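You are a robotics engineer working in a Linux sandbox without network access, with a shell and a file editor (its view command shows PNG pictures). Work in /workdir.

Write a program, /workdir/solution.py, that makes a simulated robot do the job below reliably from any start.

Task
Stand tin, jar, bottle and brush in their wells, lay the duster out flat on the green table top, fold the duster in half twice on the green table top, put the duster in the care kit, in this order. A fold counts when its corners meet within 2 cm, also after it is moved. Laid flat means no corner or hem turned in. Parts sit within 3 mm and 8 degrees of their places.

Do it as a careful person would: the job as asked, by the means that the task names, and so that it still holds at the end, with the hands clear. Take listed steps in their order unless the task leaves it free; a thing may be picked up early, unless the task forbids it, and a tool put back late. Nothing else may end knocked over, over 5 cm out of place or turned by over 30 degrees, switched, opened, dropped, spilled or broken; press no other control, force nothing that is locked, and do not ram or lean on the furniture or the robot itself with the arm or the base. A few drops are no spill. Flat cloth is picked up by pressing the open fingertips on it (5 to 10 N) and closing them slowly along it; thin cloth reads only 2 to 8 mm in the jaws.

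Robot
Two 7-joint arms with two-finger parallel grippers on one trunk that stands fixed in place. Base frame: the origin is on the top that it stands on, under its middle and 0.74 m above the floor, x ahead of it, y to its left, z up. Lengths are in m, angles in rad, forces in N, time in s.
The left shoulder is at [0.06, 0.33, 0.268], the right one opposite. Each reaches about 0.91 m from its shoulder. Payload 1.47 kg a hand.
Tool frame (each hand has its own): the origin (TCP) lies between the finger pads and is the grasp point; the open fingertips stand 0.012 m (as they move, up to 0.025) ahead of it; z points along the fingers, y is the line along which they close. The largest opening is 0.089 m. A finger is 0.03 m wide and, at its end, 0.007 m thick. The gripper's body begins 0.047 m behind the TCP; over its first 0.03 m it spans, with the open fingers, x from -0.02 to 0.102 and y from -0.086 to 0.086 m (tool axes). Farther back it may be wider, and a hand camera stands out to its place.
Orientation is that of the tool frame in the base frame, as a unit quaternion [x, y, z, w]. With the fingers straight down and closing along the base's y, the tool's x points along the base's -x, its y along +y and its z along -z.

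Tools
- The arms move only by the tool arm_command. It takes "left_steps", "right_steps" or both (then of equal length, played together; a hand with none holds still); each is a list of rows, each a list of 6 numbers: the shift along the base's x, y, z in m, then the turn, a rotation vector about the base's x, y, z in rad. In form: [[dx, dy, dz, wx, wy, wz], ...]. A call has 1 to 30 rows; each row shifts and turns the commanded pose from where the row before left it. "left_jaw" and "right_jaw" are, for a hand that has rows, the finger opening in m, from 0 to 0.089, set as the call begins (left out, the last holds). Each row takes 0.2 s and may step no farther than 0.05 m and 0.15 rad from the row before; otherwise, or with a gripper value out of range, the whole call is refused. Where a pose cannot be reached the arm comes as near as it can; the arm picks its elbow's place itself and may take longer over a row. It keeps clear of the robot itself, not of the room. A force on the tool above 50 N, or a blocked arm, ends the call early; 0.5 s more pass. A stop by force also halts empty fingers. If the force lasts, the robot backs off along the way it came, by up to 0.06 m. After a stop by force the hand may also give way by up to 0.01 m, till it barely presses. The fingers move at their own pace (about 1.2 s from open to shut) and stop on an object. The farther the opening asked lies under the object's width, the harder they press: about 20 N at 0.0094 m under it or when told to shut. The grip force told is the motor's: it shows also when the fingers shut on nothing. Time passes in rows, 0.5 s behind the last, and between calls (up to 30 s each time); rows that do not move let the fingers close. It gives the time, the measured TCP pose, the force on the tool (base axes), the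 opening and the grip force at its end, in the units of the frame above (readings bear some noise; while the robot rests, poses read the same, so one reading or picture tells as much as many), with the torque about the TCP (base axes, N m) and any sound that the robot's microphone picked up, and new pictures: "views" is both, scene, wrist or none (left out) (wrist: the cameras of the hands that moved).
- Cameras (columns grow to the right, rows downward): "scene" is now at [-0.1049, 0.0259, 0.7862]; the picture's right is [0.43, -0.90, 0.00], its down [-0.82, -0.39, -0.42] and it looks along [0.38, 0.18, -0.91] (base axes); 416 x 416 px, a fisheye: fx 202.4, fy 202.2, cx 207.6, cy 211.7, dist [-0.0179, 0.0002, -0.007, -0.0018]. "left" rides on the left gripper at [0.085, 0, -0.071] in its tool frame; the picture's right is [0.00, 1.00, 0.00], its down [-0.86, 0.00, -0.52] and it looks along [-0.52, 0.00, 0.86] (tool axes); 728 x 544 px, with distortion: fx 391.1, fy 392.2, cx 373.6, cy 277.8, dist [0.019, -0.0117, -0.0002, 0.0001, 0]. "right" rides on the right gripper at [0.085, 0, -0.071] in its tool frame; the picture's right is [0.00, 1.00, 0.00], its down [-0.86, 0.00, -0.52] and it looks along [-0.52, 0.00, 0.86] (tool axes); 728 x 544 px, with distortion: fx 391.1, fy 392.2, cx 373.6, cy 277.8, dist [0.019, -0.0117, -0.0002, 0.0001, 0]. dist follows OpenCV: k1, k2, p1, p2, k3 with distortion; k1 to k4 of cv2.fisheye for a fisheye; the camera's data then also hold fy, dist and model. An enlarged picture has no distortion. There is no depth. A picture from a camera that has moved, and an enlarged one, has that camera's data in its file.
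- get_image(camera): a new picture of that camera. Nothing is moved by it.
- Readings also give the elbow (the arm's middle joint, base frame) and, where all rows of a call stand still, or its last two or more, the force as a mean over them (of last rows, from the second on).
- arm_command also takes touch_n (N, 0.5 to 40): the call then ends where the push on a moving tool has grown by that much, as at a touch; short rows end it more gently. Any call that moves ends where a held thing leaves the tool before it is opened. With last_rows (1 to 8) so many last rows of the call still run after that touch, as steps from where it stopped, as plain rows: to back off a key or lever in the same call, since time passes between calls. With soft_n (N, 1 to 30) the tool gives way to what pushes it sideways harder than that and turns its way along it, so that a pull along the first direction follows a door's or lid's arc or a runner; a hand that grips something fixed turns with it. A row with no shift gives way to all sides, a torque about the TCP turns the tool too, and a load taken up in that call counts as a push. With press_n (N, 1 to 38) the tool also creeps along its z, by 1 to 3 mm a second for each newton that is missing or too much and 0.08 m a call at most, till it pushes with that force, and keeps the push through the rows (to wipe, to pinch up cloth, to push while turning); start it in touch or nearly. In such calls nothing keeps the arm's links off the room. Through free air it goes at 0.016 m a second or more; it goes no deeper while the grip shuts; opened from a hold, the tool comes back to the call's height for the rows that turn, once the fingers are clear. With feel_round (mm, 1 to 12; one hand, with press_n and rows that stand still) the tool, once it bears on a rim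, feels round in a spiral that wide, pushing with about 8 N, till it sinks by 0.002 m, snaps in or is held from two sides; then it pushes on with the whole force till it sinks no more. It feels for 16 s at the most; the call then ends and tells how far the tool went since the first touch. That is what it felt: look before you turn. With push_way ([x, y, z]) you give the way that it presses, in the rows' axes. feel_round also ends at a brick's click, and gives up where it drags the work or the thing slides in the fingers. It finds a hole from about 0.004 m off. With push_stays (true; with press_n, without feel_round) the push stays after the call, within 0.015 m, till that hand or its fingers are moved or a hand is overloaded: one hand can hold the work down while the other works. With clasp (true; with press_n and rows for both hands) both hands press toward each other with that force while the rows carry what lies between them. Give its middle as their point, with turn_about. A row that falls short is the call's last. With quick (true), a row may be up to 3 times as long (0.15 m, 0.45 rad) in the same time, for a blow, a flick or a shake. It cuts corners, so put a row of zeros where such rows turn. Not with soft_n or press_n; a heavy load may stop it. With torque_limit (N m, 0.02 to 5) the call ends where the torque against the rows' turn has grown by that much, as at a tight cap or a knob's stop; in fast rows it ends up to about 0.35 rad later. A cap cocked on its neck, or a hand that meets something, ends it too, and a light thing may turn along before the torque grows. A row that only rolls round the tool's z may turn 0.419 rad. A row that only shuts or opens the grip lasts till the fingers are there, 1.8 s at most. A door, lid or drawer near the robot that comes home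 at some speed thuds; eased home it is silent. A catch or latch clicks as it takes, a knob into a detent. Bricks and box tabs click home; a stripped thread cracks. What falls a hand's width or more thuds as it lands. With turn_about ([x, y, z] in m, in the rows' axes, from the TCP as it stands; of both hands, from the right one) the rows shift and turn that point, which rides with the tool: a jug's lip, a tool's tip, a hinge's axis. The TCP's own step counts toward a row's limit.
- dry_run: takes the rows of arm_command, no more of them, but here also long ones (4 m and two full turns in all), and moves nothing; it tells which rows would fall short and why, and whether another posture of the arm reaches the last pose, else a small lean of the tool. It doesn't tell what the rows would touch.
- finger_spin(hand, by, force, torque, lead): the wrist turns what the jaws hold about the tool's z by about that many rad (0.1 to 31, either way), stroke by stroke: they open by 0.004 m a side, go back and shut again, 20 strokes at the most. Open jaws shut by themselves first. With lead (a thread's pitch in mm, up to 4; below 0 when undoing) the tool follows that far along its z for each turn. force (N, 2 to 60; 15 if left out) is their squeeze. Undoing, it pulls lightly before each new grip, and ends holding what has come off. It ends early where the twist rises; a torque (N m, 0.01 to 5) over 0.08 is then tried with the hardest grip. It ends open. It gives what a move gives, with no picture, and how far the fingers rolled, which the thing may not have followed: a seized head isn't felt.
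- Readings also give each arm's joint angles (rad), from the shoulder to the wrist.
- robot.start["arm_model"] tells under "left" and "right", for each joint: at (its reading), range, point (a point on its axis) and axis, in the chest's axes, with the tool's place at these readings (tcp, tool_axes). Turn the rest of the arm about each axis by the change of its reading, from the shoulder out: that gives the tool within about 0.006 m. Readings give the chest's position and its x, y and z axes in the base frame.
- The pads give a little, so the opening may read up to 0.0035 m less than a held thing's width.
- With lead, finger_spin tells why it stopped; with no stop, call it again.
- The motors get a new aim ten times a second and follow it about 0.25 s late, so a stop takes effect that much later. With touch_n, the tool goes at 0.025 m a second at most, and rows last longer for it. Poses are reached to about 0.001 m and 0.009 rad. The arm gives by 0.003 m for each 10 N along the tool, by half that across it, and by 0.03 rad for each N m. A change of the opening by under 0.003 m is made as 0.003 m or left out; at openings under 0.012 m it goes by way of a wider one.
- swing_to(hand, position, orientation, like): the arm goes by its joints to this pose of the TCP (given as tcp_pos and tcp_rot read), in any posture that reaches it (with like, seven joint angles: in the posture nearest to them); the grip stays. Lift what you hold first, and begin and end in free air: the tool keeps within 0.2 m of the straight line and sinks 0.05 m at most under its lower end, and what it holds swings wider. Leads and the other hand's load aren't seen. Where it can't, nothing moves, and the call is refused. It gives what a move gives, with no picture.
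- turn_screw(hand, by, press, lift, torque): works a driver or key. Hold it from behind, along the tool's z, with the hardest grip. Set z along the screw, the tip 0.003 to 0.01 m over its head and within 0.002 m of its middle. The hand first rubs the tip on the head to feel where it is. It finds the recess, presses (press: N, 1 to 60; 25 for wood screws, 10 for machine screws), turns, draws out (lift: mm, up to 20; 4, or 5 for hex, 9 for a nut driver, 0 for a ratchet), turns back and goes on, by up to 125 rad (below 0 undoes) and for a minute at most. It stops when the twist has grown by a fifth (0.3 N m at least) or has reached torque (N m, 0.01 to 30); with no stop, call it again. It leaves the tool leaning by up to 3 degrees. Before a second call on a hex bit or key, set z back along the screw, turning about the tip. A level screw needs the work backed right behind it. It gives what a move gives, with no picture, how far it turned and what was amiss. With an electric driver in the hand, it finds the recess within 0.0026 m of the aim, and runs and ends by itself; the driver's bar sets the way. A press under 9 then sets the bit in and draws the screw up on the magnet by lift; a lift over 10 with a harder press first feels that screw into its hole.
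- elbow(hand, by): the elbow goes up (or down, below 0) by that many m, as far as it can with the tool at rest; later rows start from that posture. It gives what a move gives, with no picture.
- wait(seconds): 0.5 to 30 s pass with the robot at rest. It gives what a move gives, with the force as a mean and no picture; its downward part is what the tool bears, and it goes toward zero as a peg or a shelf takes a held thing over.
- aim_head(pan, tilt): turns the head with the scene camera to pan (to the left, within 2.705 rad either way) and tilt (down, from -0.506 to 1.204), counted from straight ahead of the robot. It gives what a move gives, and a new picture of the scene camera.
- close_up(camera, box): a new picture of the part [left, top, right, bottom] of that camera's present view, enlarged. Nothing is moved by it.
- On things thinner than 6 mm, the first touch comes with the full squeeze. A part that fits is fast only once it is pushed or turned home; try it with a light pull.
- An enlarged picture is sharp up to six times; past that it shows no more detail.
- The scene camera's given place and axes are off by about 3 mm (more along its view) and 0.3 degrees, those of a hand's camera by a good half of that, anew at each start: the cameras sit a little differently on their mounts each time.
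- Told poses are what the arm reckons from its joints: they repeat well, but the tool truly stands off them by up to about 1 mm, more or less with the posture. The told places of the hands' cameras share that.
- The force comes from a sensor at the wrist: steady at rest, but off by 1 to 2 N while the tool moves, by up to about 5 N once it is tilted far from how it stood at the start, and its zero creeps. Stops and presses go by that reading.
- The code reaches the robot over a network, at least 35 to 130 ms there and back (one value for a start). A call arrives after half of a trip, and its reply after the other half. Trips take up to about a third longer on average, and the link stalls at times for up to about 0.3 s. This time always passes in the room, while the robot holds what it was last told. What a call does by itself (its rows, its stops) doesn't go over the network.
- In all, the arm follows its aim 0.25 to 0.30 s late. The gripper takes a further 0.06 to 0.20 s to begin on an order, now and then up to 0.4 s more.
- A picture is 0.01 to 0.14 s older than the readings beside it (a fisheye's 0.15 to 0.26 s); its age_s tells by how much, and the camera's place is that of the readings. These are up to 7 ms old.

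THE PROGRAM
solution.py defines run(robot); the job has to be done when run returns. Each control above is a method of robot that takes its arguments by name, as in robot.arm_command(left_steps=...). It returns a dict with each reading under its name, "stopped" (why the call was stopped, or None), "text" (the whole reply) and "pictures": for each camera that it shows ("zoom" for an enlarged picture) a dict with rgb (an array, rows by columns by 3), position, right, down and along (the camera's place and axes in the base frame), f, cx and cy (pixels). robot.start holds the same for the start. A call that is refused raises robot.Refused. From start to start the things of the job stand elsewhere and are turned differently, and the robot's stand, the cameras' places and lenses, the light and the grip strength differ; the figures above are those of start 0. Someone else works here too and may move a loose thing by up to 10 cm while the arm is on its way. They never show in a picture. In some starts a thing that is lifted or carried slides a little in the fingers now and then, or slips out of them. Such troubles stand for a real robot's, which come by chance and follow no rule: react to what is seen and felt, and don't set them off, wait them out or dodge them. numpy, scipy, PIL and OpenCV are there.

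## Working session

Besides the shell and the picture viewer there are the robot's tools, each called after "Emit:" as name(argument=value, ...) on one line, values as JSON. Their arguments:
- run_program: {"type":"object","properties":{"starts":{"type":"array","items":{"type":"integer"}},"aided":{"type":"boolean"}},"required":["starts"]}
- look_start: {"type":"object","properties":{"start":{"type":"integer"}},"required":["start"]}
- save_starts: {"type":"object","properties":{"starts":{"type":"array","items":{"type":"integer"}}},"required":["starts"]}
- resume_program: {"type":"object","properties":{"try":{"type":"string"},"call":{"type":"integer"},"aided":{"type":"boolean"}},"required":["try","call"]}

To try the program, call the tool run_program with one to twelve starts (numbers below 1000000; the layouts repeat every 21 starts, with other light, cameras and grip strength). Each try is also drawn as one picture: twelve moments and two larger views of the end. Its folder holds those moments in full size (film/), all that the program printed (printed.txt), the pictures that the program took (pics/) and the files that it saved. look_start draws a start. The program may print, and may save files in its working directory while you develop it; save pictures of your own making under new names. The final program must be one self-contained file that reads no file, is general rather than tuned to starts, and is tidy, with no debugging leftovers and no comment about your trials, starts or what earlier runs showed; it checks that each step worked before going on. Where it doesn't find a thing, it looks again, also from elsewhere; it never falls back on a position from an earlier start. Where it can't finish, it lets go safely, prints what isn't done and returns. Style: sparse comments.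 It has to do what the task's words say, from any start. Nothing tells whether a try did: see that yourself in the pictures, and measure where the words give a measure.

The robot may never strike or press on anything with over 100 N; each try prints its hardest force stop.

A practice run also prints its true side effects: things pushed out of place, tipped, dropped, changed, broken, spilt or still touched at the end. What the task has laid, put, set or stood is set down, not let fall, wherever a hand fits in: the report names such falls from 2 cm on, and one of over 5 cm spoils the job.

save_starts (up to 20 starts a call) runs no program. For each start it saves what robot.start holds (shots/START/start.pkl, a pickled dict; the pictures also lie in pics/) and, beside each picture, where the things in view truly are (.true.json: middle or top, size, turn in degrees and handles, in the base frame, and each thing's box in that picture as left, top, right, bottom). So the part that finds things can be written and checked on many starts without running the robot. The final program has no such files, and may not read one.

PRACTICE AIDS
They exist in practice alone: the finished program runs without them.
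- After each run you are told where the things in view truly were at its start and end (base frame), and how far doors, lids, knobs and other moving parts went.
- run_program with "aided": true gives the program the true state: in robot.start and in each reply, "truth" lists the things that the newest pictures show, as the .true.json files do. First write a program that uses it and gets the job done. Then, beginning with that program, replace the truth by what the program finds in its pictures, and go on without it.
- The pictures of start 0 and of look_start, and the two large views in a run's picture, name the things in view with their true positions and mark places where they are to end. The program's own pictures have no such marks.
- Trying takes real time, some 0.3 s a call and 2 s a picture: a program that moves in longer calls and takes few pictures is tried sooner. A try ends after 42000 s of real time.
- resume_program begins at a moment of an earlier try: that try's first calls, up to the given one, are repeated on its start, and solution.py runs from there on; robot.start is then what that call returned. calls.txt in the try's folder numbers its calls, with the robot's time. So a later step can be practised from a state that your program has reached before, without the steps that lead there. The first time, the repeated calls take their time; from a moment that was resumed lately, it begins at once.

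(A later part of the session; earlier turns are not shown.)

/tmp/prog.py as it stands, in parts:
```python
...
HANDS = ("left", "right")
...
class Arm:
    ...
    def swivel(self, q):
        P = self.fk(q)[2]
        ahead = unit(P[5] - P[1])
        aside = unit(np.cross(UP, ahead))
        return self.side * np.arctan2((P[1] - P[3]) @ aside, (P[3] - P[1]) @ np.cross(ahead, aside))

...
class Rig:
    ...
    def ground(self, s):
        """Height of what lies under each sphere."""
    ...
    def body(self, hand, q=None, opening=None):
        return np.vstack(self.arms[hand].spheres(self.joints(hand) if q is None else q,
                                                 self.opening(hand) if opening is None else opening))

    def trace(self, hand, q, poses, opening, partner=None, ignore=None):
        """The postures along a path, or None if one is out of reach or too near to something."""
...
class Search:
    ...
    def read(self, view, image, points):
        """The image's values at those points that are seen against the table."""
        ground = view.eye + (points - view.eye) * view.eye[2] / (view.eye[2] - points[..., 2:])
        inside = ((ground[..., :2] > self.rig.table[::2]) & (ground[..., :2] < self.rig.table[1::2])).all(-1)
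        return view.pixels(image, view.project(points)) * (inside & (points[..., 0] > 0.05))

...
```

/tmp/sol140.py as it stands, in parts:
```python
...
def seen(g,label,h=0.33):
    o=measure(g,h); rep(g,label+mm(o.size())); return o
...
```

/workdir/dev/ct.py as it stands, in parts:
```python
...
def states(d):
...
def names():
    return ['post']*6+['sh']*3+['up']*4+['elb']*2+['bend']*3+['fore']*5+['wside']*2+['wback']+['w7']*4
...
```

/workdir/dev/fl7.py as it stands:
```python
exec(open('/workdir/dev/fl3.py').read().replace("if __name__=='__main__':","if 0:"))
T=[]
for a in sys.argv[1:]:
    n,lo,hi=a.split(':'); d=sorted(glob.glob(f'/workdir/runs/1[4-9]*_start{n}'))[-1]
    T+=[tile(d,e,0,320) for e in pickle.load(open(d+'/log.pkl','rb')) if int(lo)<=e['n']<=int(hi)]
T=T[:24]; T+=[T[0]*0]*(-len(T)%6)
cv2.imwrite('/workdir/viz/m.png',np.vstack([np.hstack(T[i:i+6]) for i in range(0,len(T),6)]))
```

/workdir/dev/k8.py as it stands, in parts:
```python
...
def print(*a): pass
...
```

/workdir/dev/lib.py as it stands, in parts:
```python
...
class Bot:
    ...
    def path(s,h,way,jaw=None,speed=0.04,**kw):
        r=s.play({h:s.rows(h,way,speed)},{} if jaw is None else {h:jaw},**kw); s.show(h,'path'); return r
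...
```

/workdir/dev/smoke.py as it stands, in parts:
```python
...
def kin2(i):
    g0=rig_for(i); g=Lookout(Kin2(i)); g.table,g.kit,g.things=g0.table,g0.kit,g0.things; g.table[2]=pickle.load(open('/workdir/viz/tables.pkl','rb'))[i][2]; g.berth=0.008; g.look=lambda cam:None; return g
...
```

```bash
cd /workdir && cat > /tmp/a.py <<'EOF'
exec(open('/workdir/dev/ct.py').read().split("\nif __name__")[0])
N=names(); R=[]
for d in sorted(glob.glob('/workdir/runs/14[0-4]*')):
    if not os.path.exists(d+'/trace.txt'): continue
    g=kin2(int(d.split('start')[-1])%21); g.berth=0
    for s in states(d):
        for h in HANDS:
            B=g.body(h,s['q'][h],0.03)[:30]; R.append((B[:,2]-B[:,3]-np.maximum(g.ground(B),0),d[-12:],s['n'],h,g.arms[h].swivel(s['q'][h])))
for i in range(11,30):
    S=sorted(R,key=lambda r:r[0][i]); seen=[]; 
    for r in S:
        if r[1] not in [x[1] for x in seen]: seen.append(r)
        if len(seen)==4: break
    print(i,N[i],[(round(r[0][i]*1000),r[1][-3:],r[2],r[3][0],round(float(r[4]),1)) for r in seen])
EOF
python /tmp/a.py; python dev/fl7.py 229:0:2000
```

```text
11 up [(162, '209', 608, 'r', -1.7), (172, '202', 719, 'r', -1.7), (173, '208', 912, 'r', -1.7), (178, '200', 216, 'r', -2.7)]
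12 up [(147, '168', 839, 'r', -1.7), (155, '209', 609, 'r', -1.7), (157, '202', 719, 'r', -1.7), (162, '208', 912, 'r', -1.7)]
13 elb [(103, '168', 839, 'r', -1.7), (110, '209', 609, 'r', -1.7), (116, '202', 719, 'r', -1.7), (118, '208', 912, 'r', -1.7)]
14 elb [(56, '168', 839, 'r', -1.7), (63, '209', 609, 'r', -1.7), (67, '217', 218, 'r', -1.7), (71, '208', 912, 'r', -1.7)]
15 bend [(23, '208', 912, 'r', -1.7), (31, '219', 123, 'r', -1.6), (35, '202', 719, 'r', -1.7), (56, '213', 164, 'r', -1.6)]
16 bend [(69, '219', 123, 'r', -1.6), (69, '208', 912, 'r', -1.7), (78, '202', 719, 'r', -1.7), (102, '213', 164, 'r', -1.6)]
17 bend [(108, '219', 123, 'r', -1.6), (116, '208', 912, 'r', -1.7), (121, '202', 719, 'r', -1.7), (149, '213', 164, 'r', -1.6)]
18 fore [(94, '219', 123, 'r', -1.6), (109, '208', 977, 'r', -1.4), (117, '202', 719, 'r', -1.7), (144, '213', 164, 'r', -1.6)]
19 fore [(81, '219', 123, 'r', -1.6), (95, '208', 977, 'r', -1.4), (113, '202', 719, 'r', -1.7), (130, '213', 120, 'r', -1.5)]
20 fore [(68, '219', 123, 'r', -1.6), (104, '208', 989, 'r', -1.4), (105, '213', 164, 'r', -1.6), (109, '202', 719, 'r', -1.7)]
21 fore [(56, '219', 123, 'r', -1.6), (75, '202', 719, 'r', -1.7), (84, '208', 989, 'r', -1.4), (90, '176', 540, 'r', -1.1)]
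22 fore [(43, '219', 123, 'r', -1.6), (64, '171', 394, 'r', -1.0), (66, '176', 540, 'r', -1.1), (67, '174', 1113, 'r', -1.0)]
23 wside [(36, '219', 123, 'r', -1.6), (69, '202', 719, 'r', -1.7), (85, '213', 164, 'r', -1.6), (87, '210', 264, 'r', -1.4)]
24 wside [(15, '219', 123, 'r', -1.6), (46, '202', 707, 'r', -1.3), (49, '178', 122, 'r', -1.2), (51, '209', 313, 'r', -1.1)]
25 wback [(48, '219', 123, 'r', -1.6), (72, '208', 989, 'r', -1.4), (74, '224', 425, 'r', -1.3), (77, '204', 542, 'r', -0.9)]
26 w7 [(73, '178', 122, 'r', -1.2), (85, '213', 164, 'r', -1.6), (97, '219', 167, 'r', -0.0), (114, '200', 424, 'r', -0.9)]
27 w7 [(57, '178', 122, 'r', -1.2), (65, '213', 164, 'r', -1.6), (83, '219', 167, 'r', -0.0), (90, '200', 424, 'r', -0.9)]
28 w7 [(42, '178', 122, 'r', -1.2), (45, '213', 164, 'r', -1.6), (66, '200', 424, 'r', -0.9), (66, '202', 719, 'r', -1.7)]
29 w7 [(27, '178', 122, 'r', -1.2), (42, '200', 424, 'r', -0.9), (42, '202', 719, 'r', -1.7), (42, '207', 687, 'r', -0.6)]
```

View /workdir/viz/m.png

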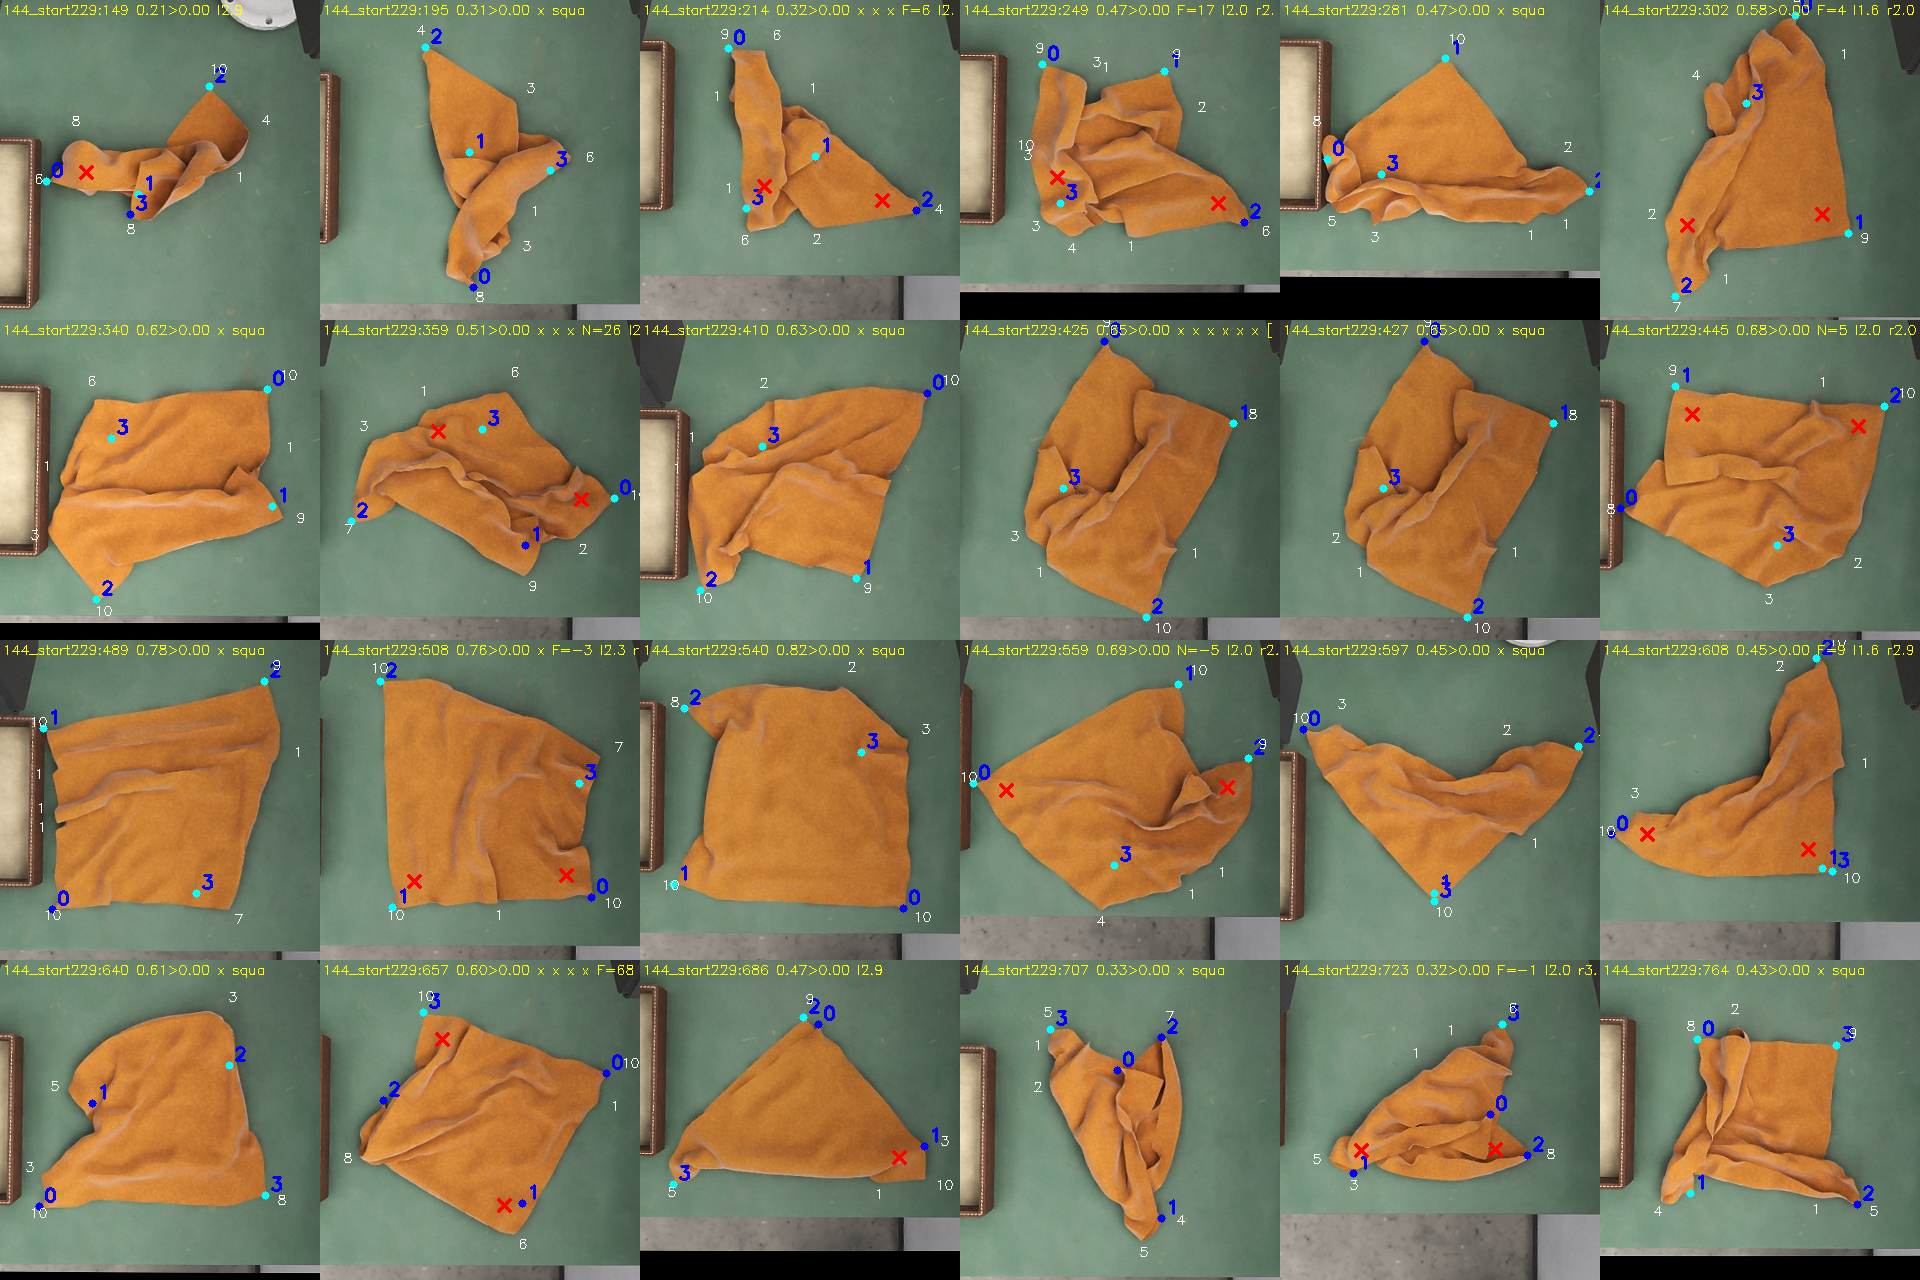

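```bash
cd /workdir && python dev/fl7.py 217:400:2000 && cp viz/m.png viz/m1.png && python dev/fl7.py 224:480:2000 222:435:620 && cp viz/m.png viz/m2.png && python dev/fl7.py 226:0:690 && cp viz/m.png viz/m3.png
```

```text
(no output)
```

View /workdir/viz/m1.png

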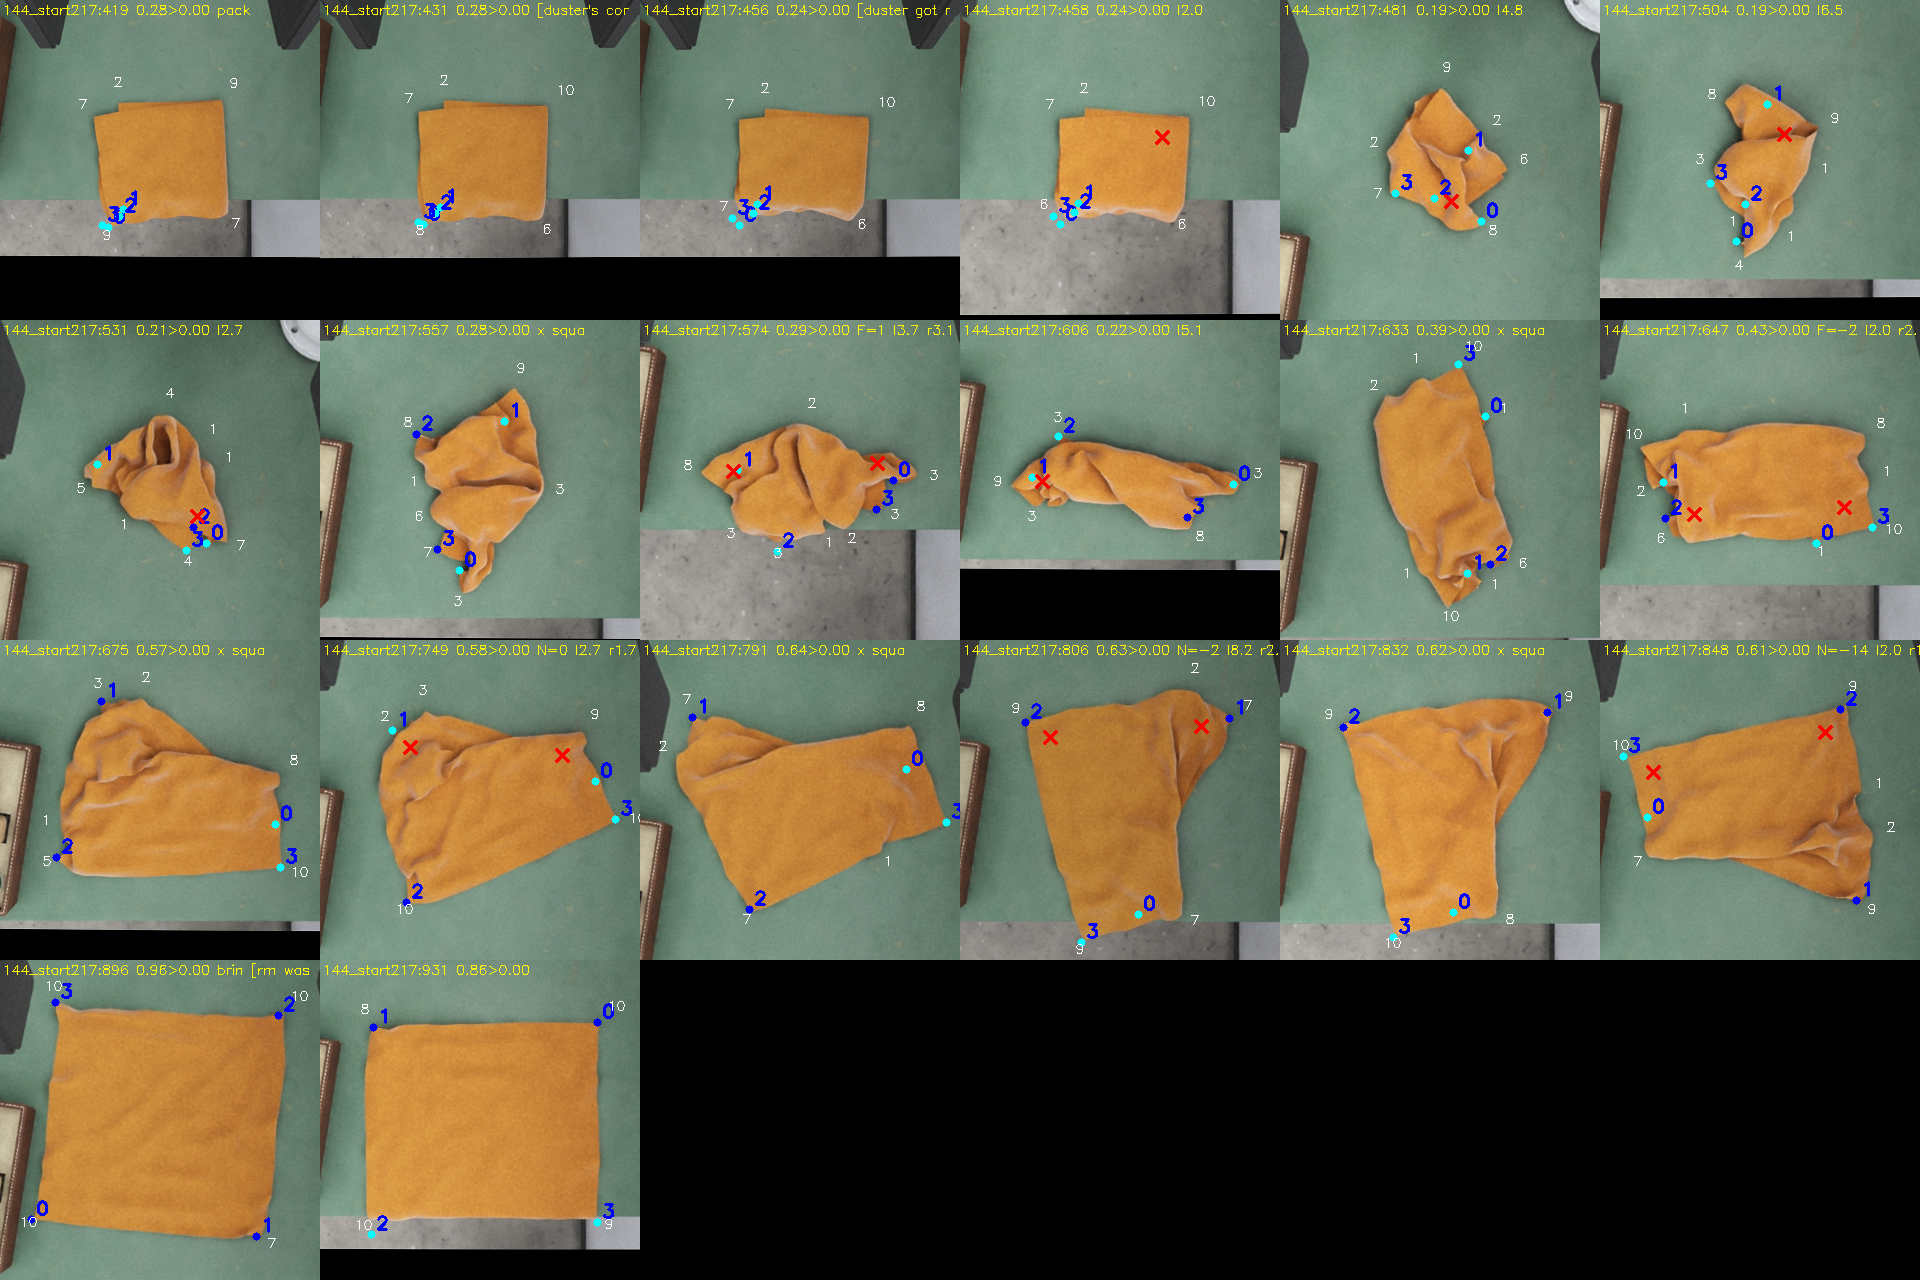

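View /workdir/viz/m2.png

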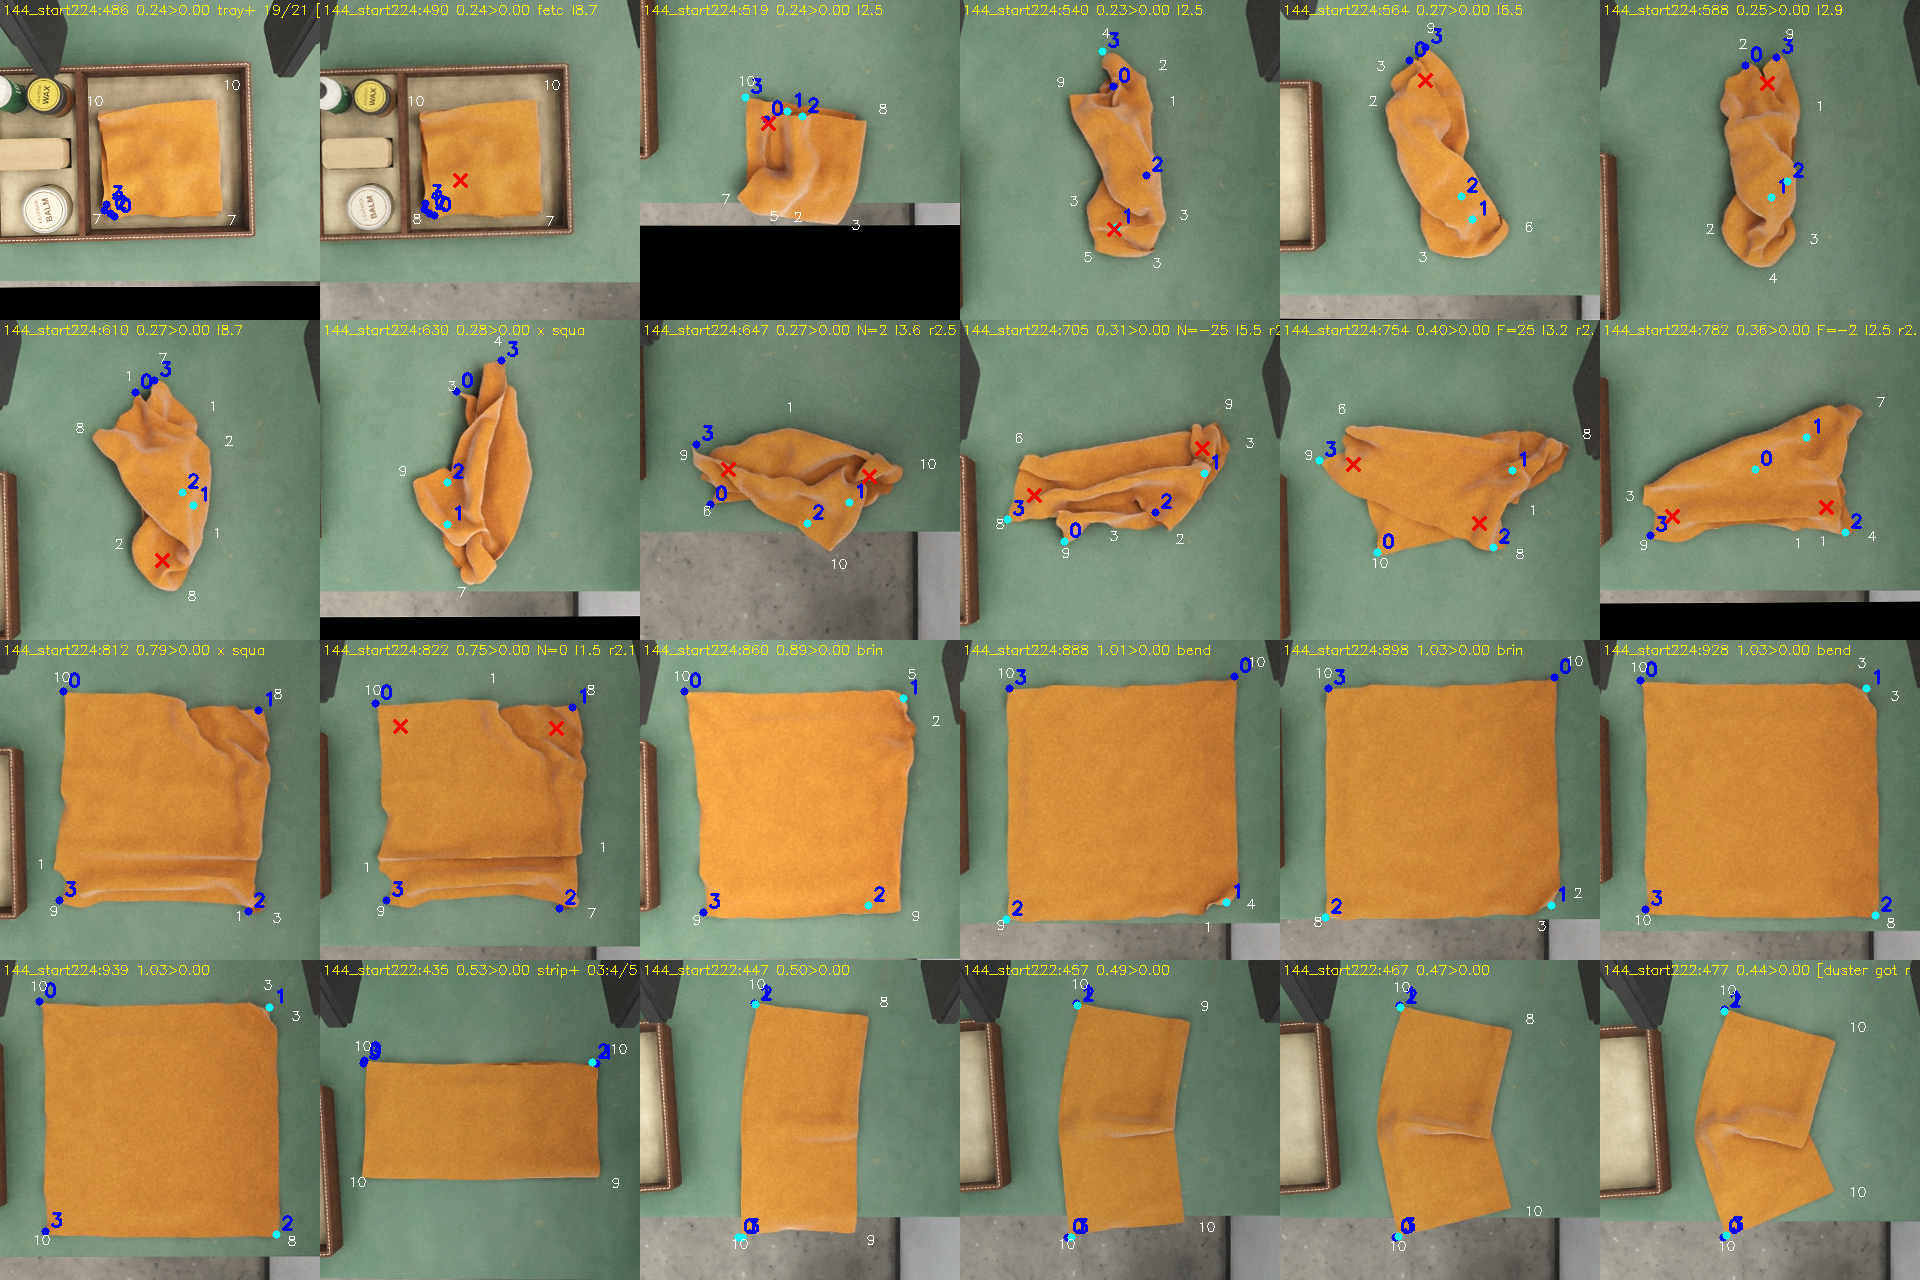

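View /workdir/viz/m3.png

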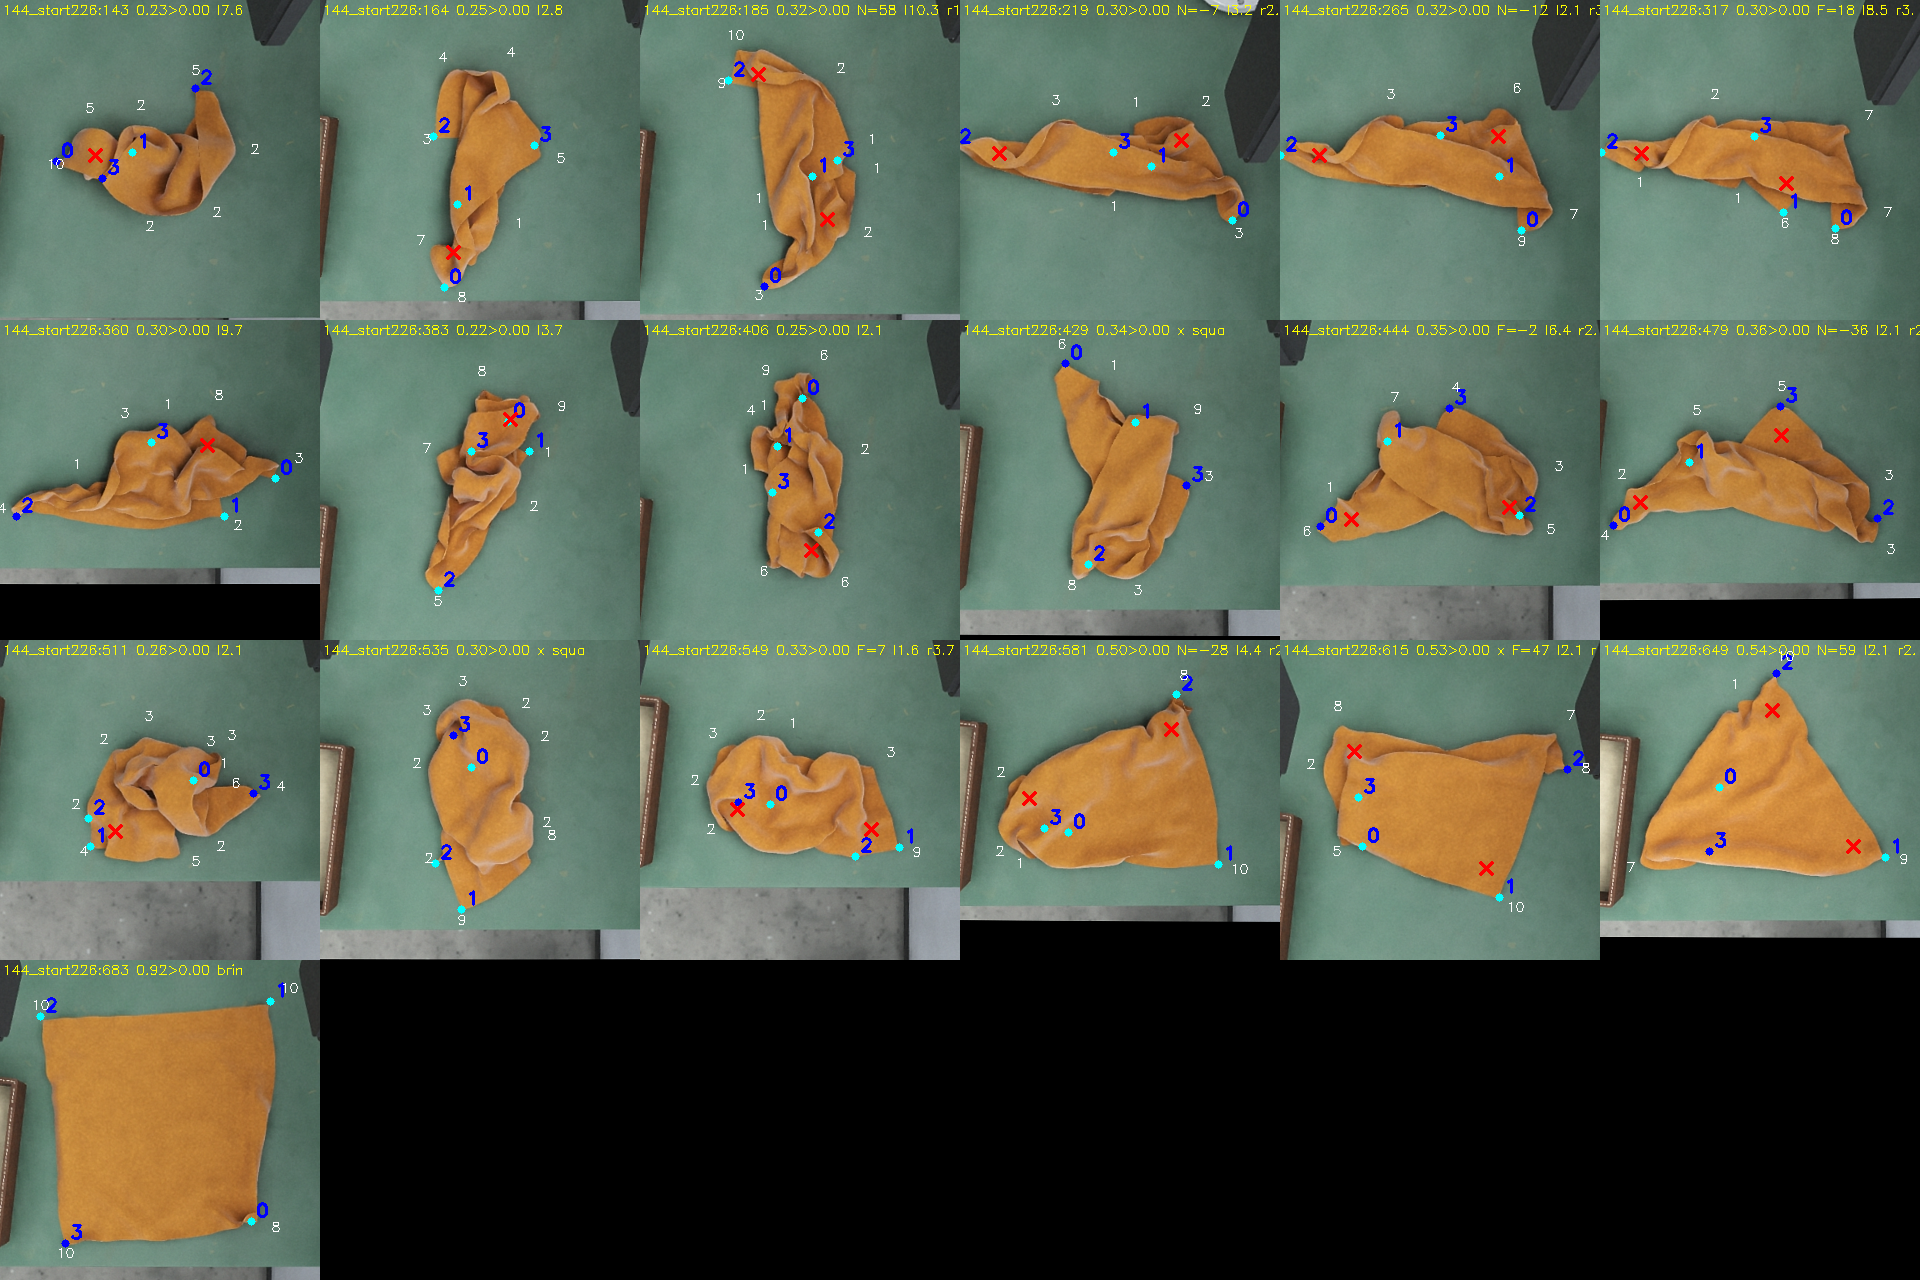

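```bash
cd /workdir && cp -r src /tmp/src144 && cat src/10_head.py src/65_outline.py; cat dev/sub.py dev/build.py; grep -n "print(" src/*.py
```

```text
"""Pack a leather care kit: four things into their wells, then the duster laid flat, folded twice and put in."""
import contextlib
import copy
import functools
import itertools

import cv2
import numpy as np
from scipy import ndimage
from scipy.optimize import least_squares
from scipy.spatial.distance import cdist
from scipy.spatial.transform import Rotation

HANDS = ("left", "right")
SIGN = {"left": 1, "right": -1}
UP = np.array([0.0, 0.0, 1.0])
STILL = [0.0] * 6


class Retry(Exception):
    """A step went wrong in a way that a new look may mend."""


class Refusal(Retry):
    """The robot refused a call, and nothing moved."""


class GiveUp(Exception):
    """The job cannot be finished."""


def other(hand):
    return "right" if hand == "left" else "left"


def wrap(angle):
    return (angle + np.pi) % (2 * np.pi) - np.pi


def norm(v):
    return float(np.linalg.norm(v))


def unit(v):
    return np.asarray(v, float) / (np.linalg.norm(v, axis=-1, keepdims=True) + 1e-12)


def heading(angle):
    return np.array([np.cos(angle), np.sin(angle)])


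def angle_of(v):
    return float(np.arctan2(v[1], v[0]))


def perp(v):
    v = np.asarray(v)
    return np.stack([-v[..., 1], v[..., 0]], -1)


def cross2(a, b):
    return a[..., 0] * b[..., 1] - a[..., 1] * b[..., 0]


def at(xy, z):
    xy = np.asarray(xy, float)[..., :2]
    return np.concatenate([xy, np.broadcast_to(z, xy.shape[:-1])[..., None]], -1)


def turned(rotvec):
    return cv2.Rodrigues(np.asarray(rotvec, float))[0]


def rotvec_of(R):
    return Rotation.from_matrix(R).as_rotvec()


def placed(points, pose):
    """Points of a thing's own frame, for the thing at pose (x, y, yaw)."""
    points = np.array(points, float)
    points[..., :2] = points[..., :1] * heading(pose[2]) + points[..., 1:2] * perp(heading(pose[2])) + pose[:2]
    return points


def local(points, pose):
    d = np.asarray(points, float)[..., :2] - pose[:2]
    return np.stack([d @ heading(pose[2]), d @ perp(heading(pose[2]))], -1)


def down(yaw, pitch=0.0):
    """Fingers down, the camera's side toward yaw; pitch tips the fingers toward that side."""
    return turned(yaw * UP) @ turned([0, -pitch, 0]) @ np.diag([1.0, -1.0, -1.0])


def upright(xy, yaw=0.0, z=0.0):
    return at(xy, z), turned(yaw * UP)


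def lean(R):
    return float(np.arccos(np.clip(abs(R[2, 2]), 0, 1)))


def compose(a, b):
    return a[0] + a[1] @ b[0], a[1] @ b[1]


def inverse(a):
    return -a[1].T @ a[0], a[1].T


def tip_length(opening):
    return np.sqrt(0.055 ** 2 - (opening / 2 - 0.009) ** 2) - 0.03


# ---------------------------------------------------------------- the duster's outline

SIDE, CELL = 0.289, 0.0015


def bend_of(rim, steps):
    a, b = rim - np.roll(rim, steps, 0), np.roll(rim, -steps, 0) - rim
    return np.arctan2(cross2(a, b), (a * b).sum(1))


class Corner:
    """A convex bend of the outline. Its quality tells how much it looks like one of the cloth's own corners."""

    def __init__(self, rim, index):
        def legs(near, far):
            steps = np.arange(int(near / CELL), int(far / CELL))
            return [rim[(index + sign * steps) % len(rim)] for sign in (1, -1)]

        self.index, self.point = index, rim[index]
        near, far = ([unit(leg.mean(0) - self.point) for leg in legs(*span)] for span in ((0.008, 0.02), (0.03, 0.055)))
        self.angle, tip = (np.arccos(np.clip(a @ b, -1, 1)) for a, b in (far, near))
        self.inward = unit(perp(far[0] - far[1]))
        bent = max(abs(cross2(a, b)) for a, b in zip(near, far))
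        square = np.interp(np.degrees(self.angle), [25, 60, 80, 98, 125, 160], [0.55, 0.6, 1.0, 1.0, 0.35, 0.1])
        self.quality = square * np.interp(tip - self.angle, [0.15, 0.7], [1.0, 0.7]) * np.interp(bent, [0.15, 0.5], [1.0, 0.8])


class Outline:
    def __init__(self, grid, mask, view=None):
        self.grid, self.mask, self.points, self.view = grid, mask, grid[mask], view
        self.area, self.centre = mask.sum() * CELL ** 2, grid[mask].mean(0)
        self.share, self.depth = self.area / SIDE ** 2, ndimage.distance_transform_edt(mask) * CELL
        rim = max(cv2.findContours(mask.astype(np.uint8), cv2.RETR_EXTERNAL, cv2.CHAIN_APPROX_NONE)[0], key=len)[:, 0]
        rim = ndimage.gaussian_filter1d(grid[rim[:, 1], rim[:, 0]], 0.8, axis=0, mode="wrap")
        rim = rim if cross2(rim, np.roll(rim, -1, 0)).sum() > 0 else rim[::-1]
        run = np.r_[0, np.linalg.norm(np.diff(rim, axis=0), axis=1).cumsum()]
        self.rim = rim = np.stack([np.interp(np.arange(0, run[-1], CELL), run, v) for v in rim.T], -1)
        bend = (bend_of(rim, 6) + bend_of(rim, 20)) / 2
        peaks = np.flatnonzero((bend == ndimage.maximum_filter1d(bend, 41, mode="wrap")) & (bend > 0.4))
        self.corners = [Corner(rim, index) for index in peaks]

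    def inside(self, points):
        """How deep in the outline the points lie."""
        where = (np.asarray(points) - self.grid[0, 0]) / CELL
        return ndimage.map_coordinates(self.depth, np.moveaxis(np.atleast_2d(where), -1, 0), order=1)

    def chord(self, a, b):
        """The ends of the outline's chord on the line through two points."""
        points = a + np.arange(-0.2, 0.5, 0.001)[:, None] * unit(b - a)
        inside = self.inside(points) > CELL / 2
        return points[inside][[0, -1]] if inside.any() else np.array([a, a])

    def quad(self):
        """The four points of the rim that reach farthest toward the corners of its box, counterclockwise."""
        yaw = np.radians(cv2.minAreaRect(self.rim.astype(np.float32))[2])
        return np.array([self.rim[(self.rim @ heading(yaw + (k + 0.5) * np.pi / 2)).argmax()] for k in range(4)])

    def size(self):
        """The sides of its box, the shorter first."""
        return np.sort(cv2.minAreaRect(self.rim.astype(np.float32))[1])

    def frame(self):
        """The points where the hems, drawn on straight, would meet."""
        quad, found = self.quad(), []
        for k, point in enumerate(quad):
            normals, offsets = [], []
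            for step in (1, -1):
                along, way = unit(quad[(k + step) % 4] - point), self.rim - point
                hem = self.rim[(np.abs(way @ along - 0.075) < 0.045) & (np.abs(way @ perp(along)) < 0.04)]
                fit = cv2.fitLine(1000 * hem, cv2.DIST_L1, 0, 0.01, 0.001).reshape(2, 2) if len(hem) > 20 else (along, 1000 * point)
                normals.append(perp(fit[0]))
                offsets.append(normals[-1] @ fit[1] / 1000)
            found.append(np.linalg.lstsq(normals, offsets, rcond=None)[0])
        return np.array(found)

    def shortfalls(self):
        """How far the rim stays behind each of those points."""
        frame = self.frame()
        outs = unit(frame - self.centre)
        return (frame * outs).sum(1) - (self.rim @ outs.T).max(0)

    def gaps(self):
        """The middle of a square of the cloth's size round it, the ways that its sides face and the bare area along each."""
        middle, _, degrees = cv2.minAreaRect(self.rim.astype(np.float32))
        yaws, points = wrap(np.radians(degrees) + np.arange(4) * np.pi / 2), plan_grid([SIDE / 2 - 0.024, 0], [0.022, SIDE / 2 - 0.002], CELL)
        bare = [(self.inside(placed(points, np.r_[middle, yaw]).reshape(-1, 2)) < CELL / 2).sum() * CELL ** 2 for yaw in yaws]
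        return np.array(middle), yaws, np.array(bare)

    def widths(self):
        """From hem to hem, at several places along each pair of hems."""
        a, b, c, d = self.frame()
        return np.array([[norm(np.diff(self.chord(p + t * (q - p), s + t * (r - s)), axis=0)) for t in np.linspace(0.1, 0.9, 8)]
                         for p, q, r, s in ((a, b, c, d), (b, c, d, a))])


def largest(mask):
    labels = ndimage.label(mask)[0]
    return labels == 1 + np.bincount(labels.ravel(), minlength=2)[1:].argmax()


def cloth_in(view, points, kit):
    """How far the points show cloth, with the pale sheen on its folds, and how far they are in sight."""
    (orange, seen), warm = view.sample("orange", points), view.sample("warm", points)[0]
    beside, between = ndimage.binary_dilation(orange > 0.5, iterations=3), ndimage.binary_closing(orange > 0.5, iterations=4)
    return np.where(np.where(box(KIT_HALF)(local(points, kit)), between, beside), warm, orange), seen


def outline_in(views, grid, kit):
    """The cloth's outline from these views, or None, and the points of it that border on what is not in sight."""
    hits, seen = np.zeros((2,) + grid.shape[:2], np.float32)
    for view in views:
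        more, shown = cloth_in(view, at(grid, 0.003 + TRAY_FLOOR * box(KIT_HALF)(local(grid, kit))), kit)
        hits, seen = np.where((shown > 0.99) & (seen <= 0.99), more, hits), np.maximum(seen, shown)
    mask = ndimage.binary_fill_holes(largest(ndimage.binary_opening(hits > 0.5)))
    if mask.sum() * CELL ** 2 < 0.002:
        return None, []
    return Outline(grid, mask, views[-1]), grid[ndimage.binary_dilation(mask, iterations=3) & ~mask & (seen < 0.99)]


def view_from_above(rig, spot, height):
    """A picture with the spot in the gap between the fingers."""
    for hand, yaw in itertools.product(HANDS, (0.0, -0.4, 0.4, -0.8)):
        R = down(yaw, 0.42)
        p = at(spot, height) - R @ LENS
        if rig.park(other(hand)) and rig.travel(hand, p, R, 0.089):
            return rig.look(hand)
    return rig.outlook("left", *PARKED["left"])


def overlook(rig, height=0.46):
    """The duster's whole outline as it lies now."""
    x0, x1, y0, y1 = rig.table + [0, 0.08, 0, 0]
    y0 = min(y0, rig.kit[1] - 0.2)
    grid = plan_grid([(x0 + x1) / 2, (y0 + y1) / 2], [(x1 - x0) / 2, (y1 - y0) / 2], CELL)
    spot = rig.cloth.mean(0) if len(rig.cloth) else np.array([0.35, 0.15])
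    views, outline = [], None
    for elsewhere in ([0.35, 0.15], [0.35, -0.15], [0.25, 0.25], [0.45, 0.0]):
        views.append(view_from_above(rig, np.clip(spot, [0.3, -0.32], [0.5, 0.25]), height))
        rig.extend_table(views[-1])
        rig.find_edge(views[-1])
        rig.fit_kit(views[-1])
        outline, cut = outline_in(views, grid, rig.kit)
        if outline and len(cut) < 20:
            break
        spot, height = (np.array(elsewhere), 0.46) if outline is None else ((cut.mean(0) + outline.centre) / 2, height)
    if outline is None or len(cut) > 150:
        raise Retry("the duster is not in sight")
    rig.cloth = outline.points[::40]
    return outline


def measure(rig, height):
    """The outline as seen from straight above its middle."""
    before, outline = rig.cloth.mean(0) if len(rig.cloth) else np.zeros(2), overlook(rig, height)
    return outline if norm(outline.centre - before) < 0.025 else overlook(rig, height)


def lines_in(image):
    """How strongly a thin line or a sharp step runs through each pixel."""
    offsets, strengths = plan_grid(0.0, 24, 1), []
    for yaw in np.arange(24) * np.pi / 24:
        along, across = np.moveaxis(local(offsets, np.array([0, 0, yaw])), -1, 0)
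        window, wave = np.exp(-along ** 2 / 200 - across ** 2 / 18), np.exp(0.7j * across)
        kernel = window * (wave - np.average(wave, weights=window))
        strengths.append(np.hypot(cv2.filter2D(image, -1, kernel.real), cv2.filter2D(image, -1, kernel.imag)))
    return np.max(strengths, 0)


def top_tip(offsets, cloth, hems, out):
    """The top layer has no hem in a wedge behind it. Where it ends bluntly its tip is turned in, and lies that much farther back."""
    wedge = (unit(offsets) @ out < -0.84) & (offsets @ out > -0.028)
    top = offsets[cloth & (cv2.filter2D(np.float32(hems), -1, np.float32(wedge), borderType=cv2.BORDER_CONSTANT) < 30)]
    end = top[top @ out > (top @ out).max() - 0.003] @ perp(out)
    return ((top @ out).max() - max(np.ptp(end) / 2 - 0.0035, 0)) * out + np.median(end) * perp(out)


def corner_spread(rig, outline, near):
    """How far apart the layers end at this corner of the folded duster, as far as a close-up shows them:
    the top layer's tip, and those that stand out against the ground."""
    corner, before, _, after = np.roll(outline.quad(), -cdist(outline.quad(), [near]).argmin(), 0)
    out, height = unit(unit(corner - before) + unit(corner - after)), 0.006 + TRAY_FLOOR * box(KIT_HALF)(local(corner, rig.kit))
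    offsets, middle = plan_grid(0.0, 0.03, 0.0002), corner - 0.018 * out
    view = rig.close_up(outline.view, at(middle, height))
    uv = view.project(at(middle + offsets, height))
    cloth = ndimage.binary_fill_holes(largest(ndimage.gaussian_filter(view.pixels(view.colour("duster"), uv), 1.5) > 0.5))
    seen = ndimage.minimum_filter(view.pixels(view.clear, uv) > 0.99, 49)
    if (cloth & seen).mean() < 0.1:
        raise Retry("the duster's corner is not in sight")
    lines = lines_in(np.log(view.pixels(view.grey, uv, 1.0)))
    hems = seen & (lines > np.maximum(4 * np.median(lines[cloth & seen]), 0.8 * ndimage.maximum_filter(lines, 7)))
    rim = max(cv2.findContours(cloth.astype(np.uint8), cv2.RETR_EXTERNAL, cv2.CHAIN_APPROX_NONE)[0], key=len)[:, 0, ::-1]
    bend, rim = bend_of(rim, 10) * seen[tuple(rim.T)], offsets[tuple(rim.T)]
    ends = [rim[(rim @ out).argmax()], top_tip(offsets, cloth, hems, out)]
    outward = (unit(2 * rim - np.roll(rim, 10, 0) - np.roll(rim, -10, 0)) @ out > 0.8) & (cdist(rim, ends[:1])[:, 0] < 0.028)
    ends += list(rim[outward & (bend > 0.85) & (bend == ndimage.maximum_filter1d(bend, 15, mode="wrap"))])
    return cdist(ends, ends).max()


def check_unmoved(rig, hand, outline):
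    """From a waiting hand's camera, see that no bare table shows inside the outline."""
    covered = outline.points[outline.depth[outline.mask] > 0.007]
    if (rig.look(hand).sample("table", at(covered, 0.0))[0] > 0.5).sum() * CELL ** 2 > 0.0003:
        raise Retry("the duster has moved")


def sub(f,a,b):
    f=f if f.startswith('/') else '/workdir/'+f
    s=open(f).read(); assert s.count(a)==1,(f,a,s.count(a)); open(f,'w').write(s.replace(a,b))
def between(f,a,b,new):
    f='/workdir/'+f; s=open(f).read(); i=s.index(a); k=s.index(b,i) if b else len(s); open(f,'w').write(s[:i]+new+s[k:])
"""build.py [body.py]: writes a self-contained solution.py; with a body, wrapped in the logging of dev/."""
import sys,re; sys.path.insert(0,'/workdir/dev')
import harness
s=harness.source()
if len(sys.argv)>1:
    h=open('/workdir/dev/harness.py').read(); w=open('/workdir/dev/watch.py').read()
    spy=h[h.index('class Spy'):h.index('def rec(')]+h[h.index('def quiet'):]
    spy=re.sub(r"        if 'arm_model' not in s.start:\n.*\n","",spy)
    w=w[:w.index('def start(')].replace('harness.','')+w[w.index('def corners('):w.index('def true_pair')]+w[w.index('def mm('):]
    s+='\n\nimport os, pickle, time\nnp.set_printoptions(precision=4, suppress=True, linewidth=170)\n'+spy+w+open(sys.argv[1]).read()
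open('/workdir/solution.py','w').write(s); compile(s,'solution.py','exec')
src/50_lookout.py:111:            print('mount', (fit.x[:6] * 1000).round(1), len(sightings), np.abs(fit.fun[:-6]).max())
src/55_toppled.py:83:        print('err confirm', ((middle[0] - before) * 1000).round(1), self.cover(middle, turn, near) * 1e6)
src/60_items.py:185:    print('   share', round(fit[2], 2), fit[3], (grip[0] * 1000).round(1), 'err ')
src/60_items.py:202:            print(item.name, 'err', ((foot - at(item.well, 0)) * 1000).round(2), 'lean', round(lean(R), 4), round(angle_of(R[:, 0]), 3))
src/60_items.py:213:        print('depth', round(depth, 4), rig.force(hand))
src/60_items.py:245:                    print('took', item.name, hand, round(yaw, 2), pitch, round(jaw, 3))
src/60_items.py:322:    print('err search', (search.pose[0] * 1000).round(), search.pose[1][:, 2].round(2))
src/60_items.py:365:            print(trouble)
src/80_flatten.py:98:    print('lay', lay.way, lay.way, round(lay.turn, 2), f'{np.degrees(lay.turn):.0f}', lay.left_over)
src/80_flatten.py:103:    print('span', round(span, 3), wipe, [(rig.opening(h), rig.state[h + '_finger_force']) for h in HANDS])
src/80_flatten.py:334:            print(trouble)
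src/85_fold.py:250:            print(trouble)
src/85_fold.py:285:            print("the duster does not lie inside the tray")
src/85_fold.py:287:            print(trouble)
src/90_run.py:24:        print(f"Stopped: {trouble}. Not done: {'; '.join(steps)}.")
```

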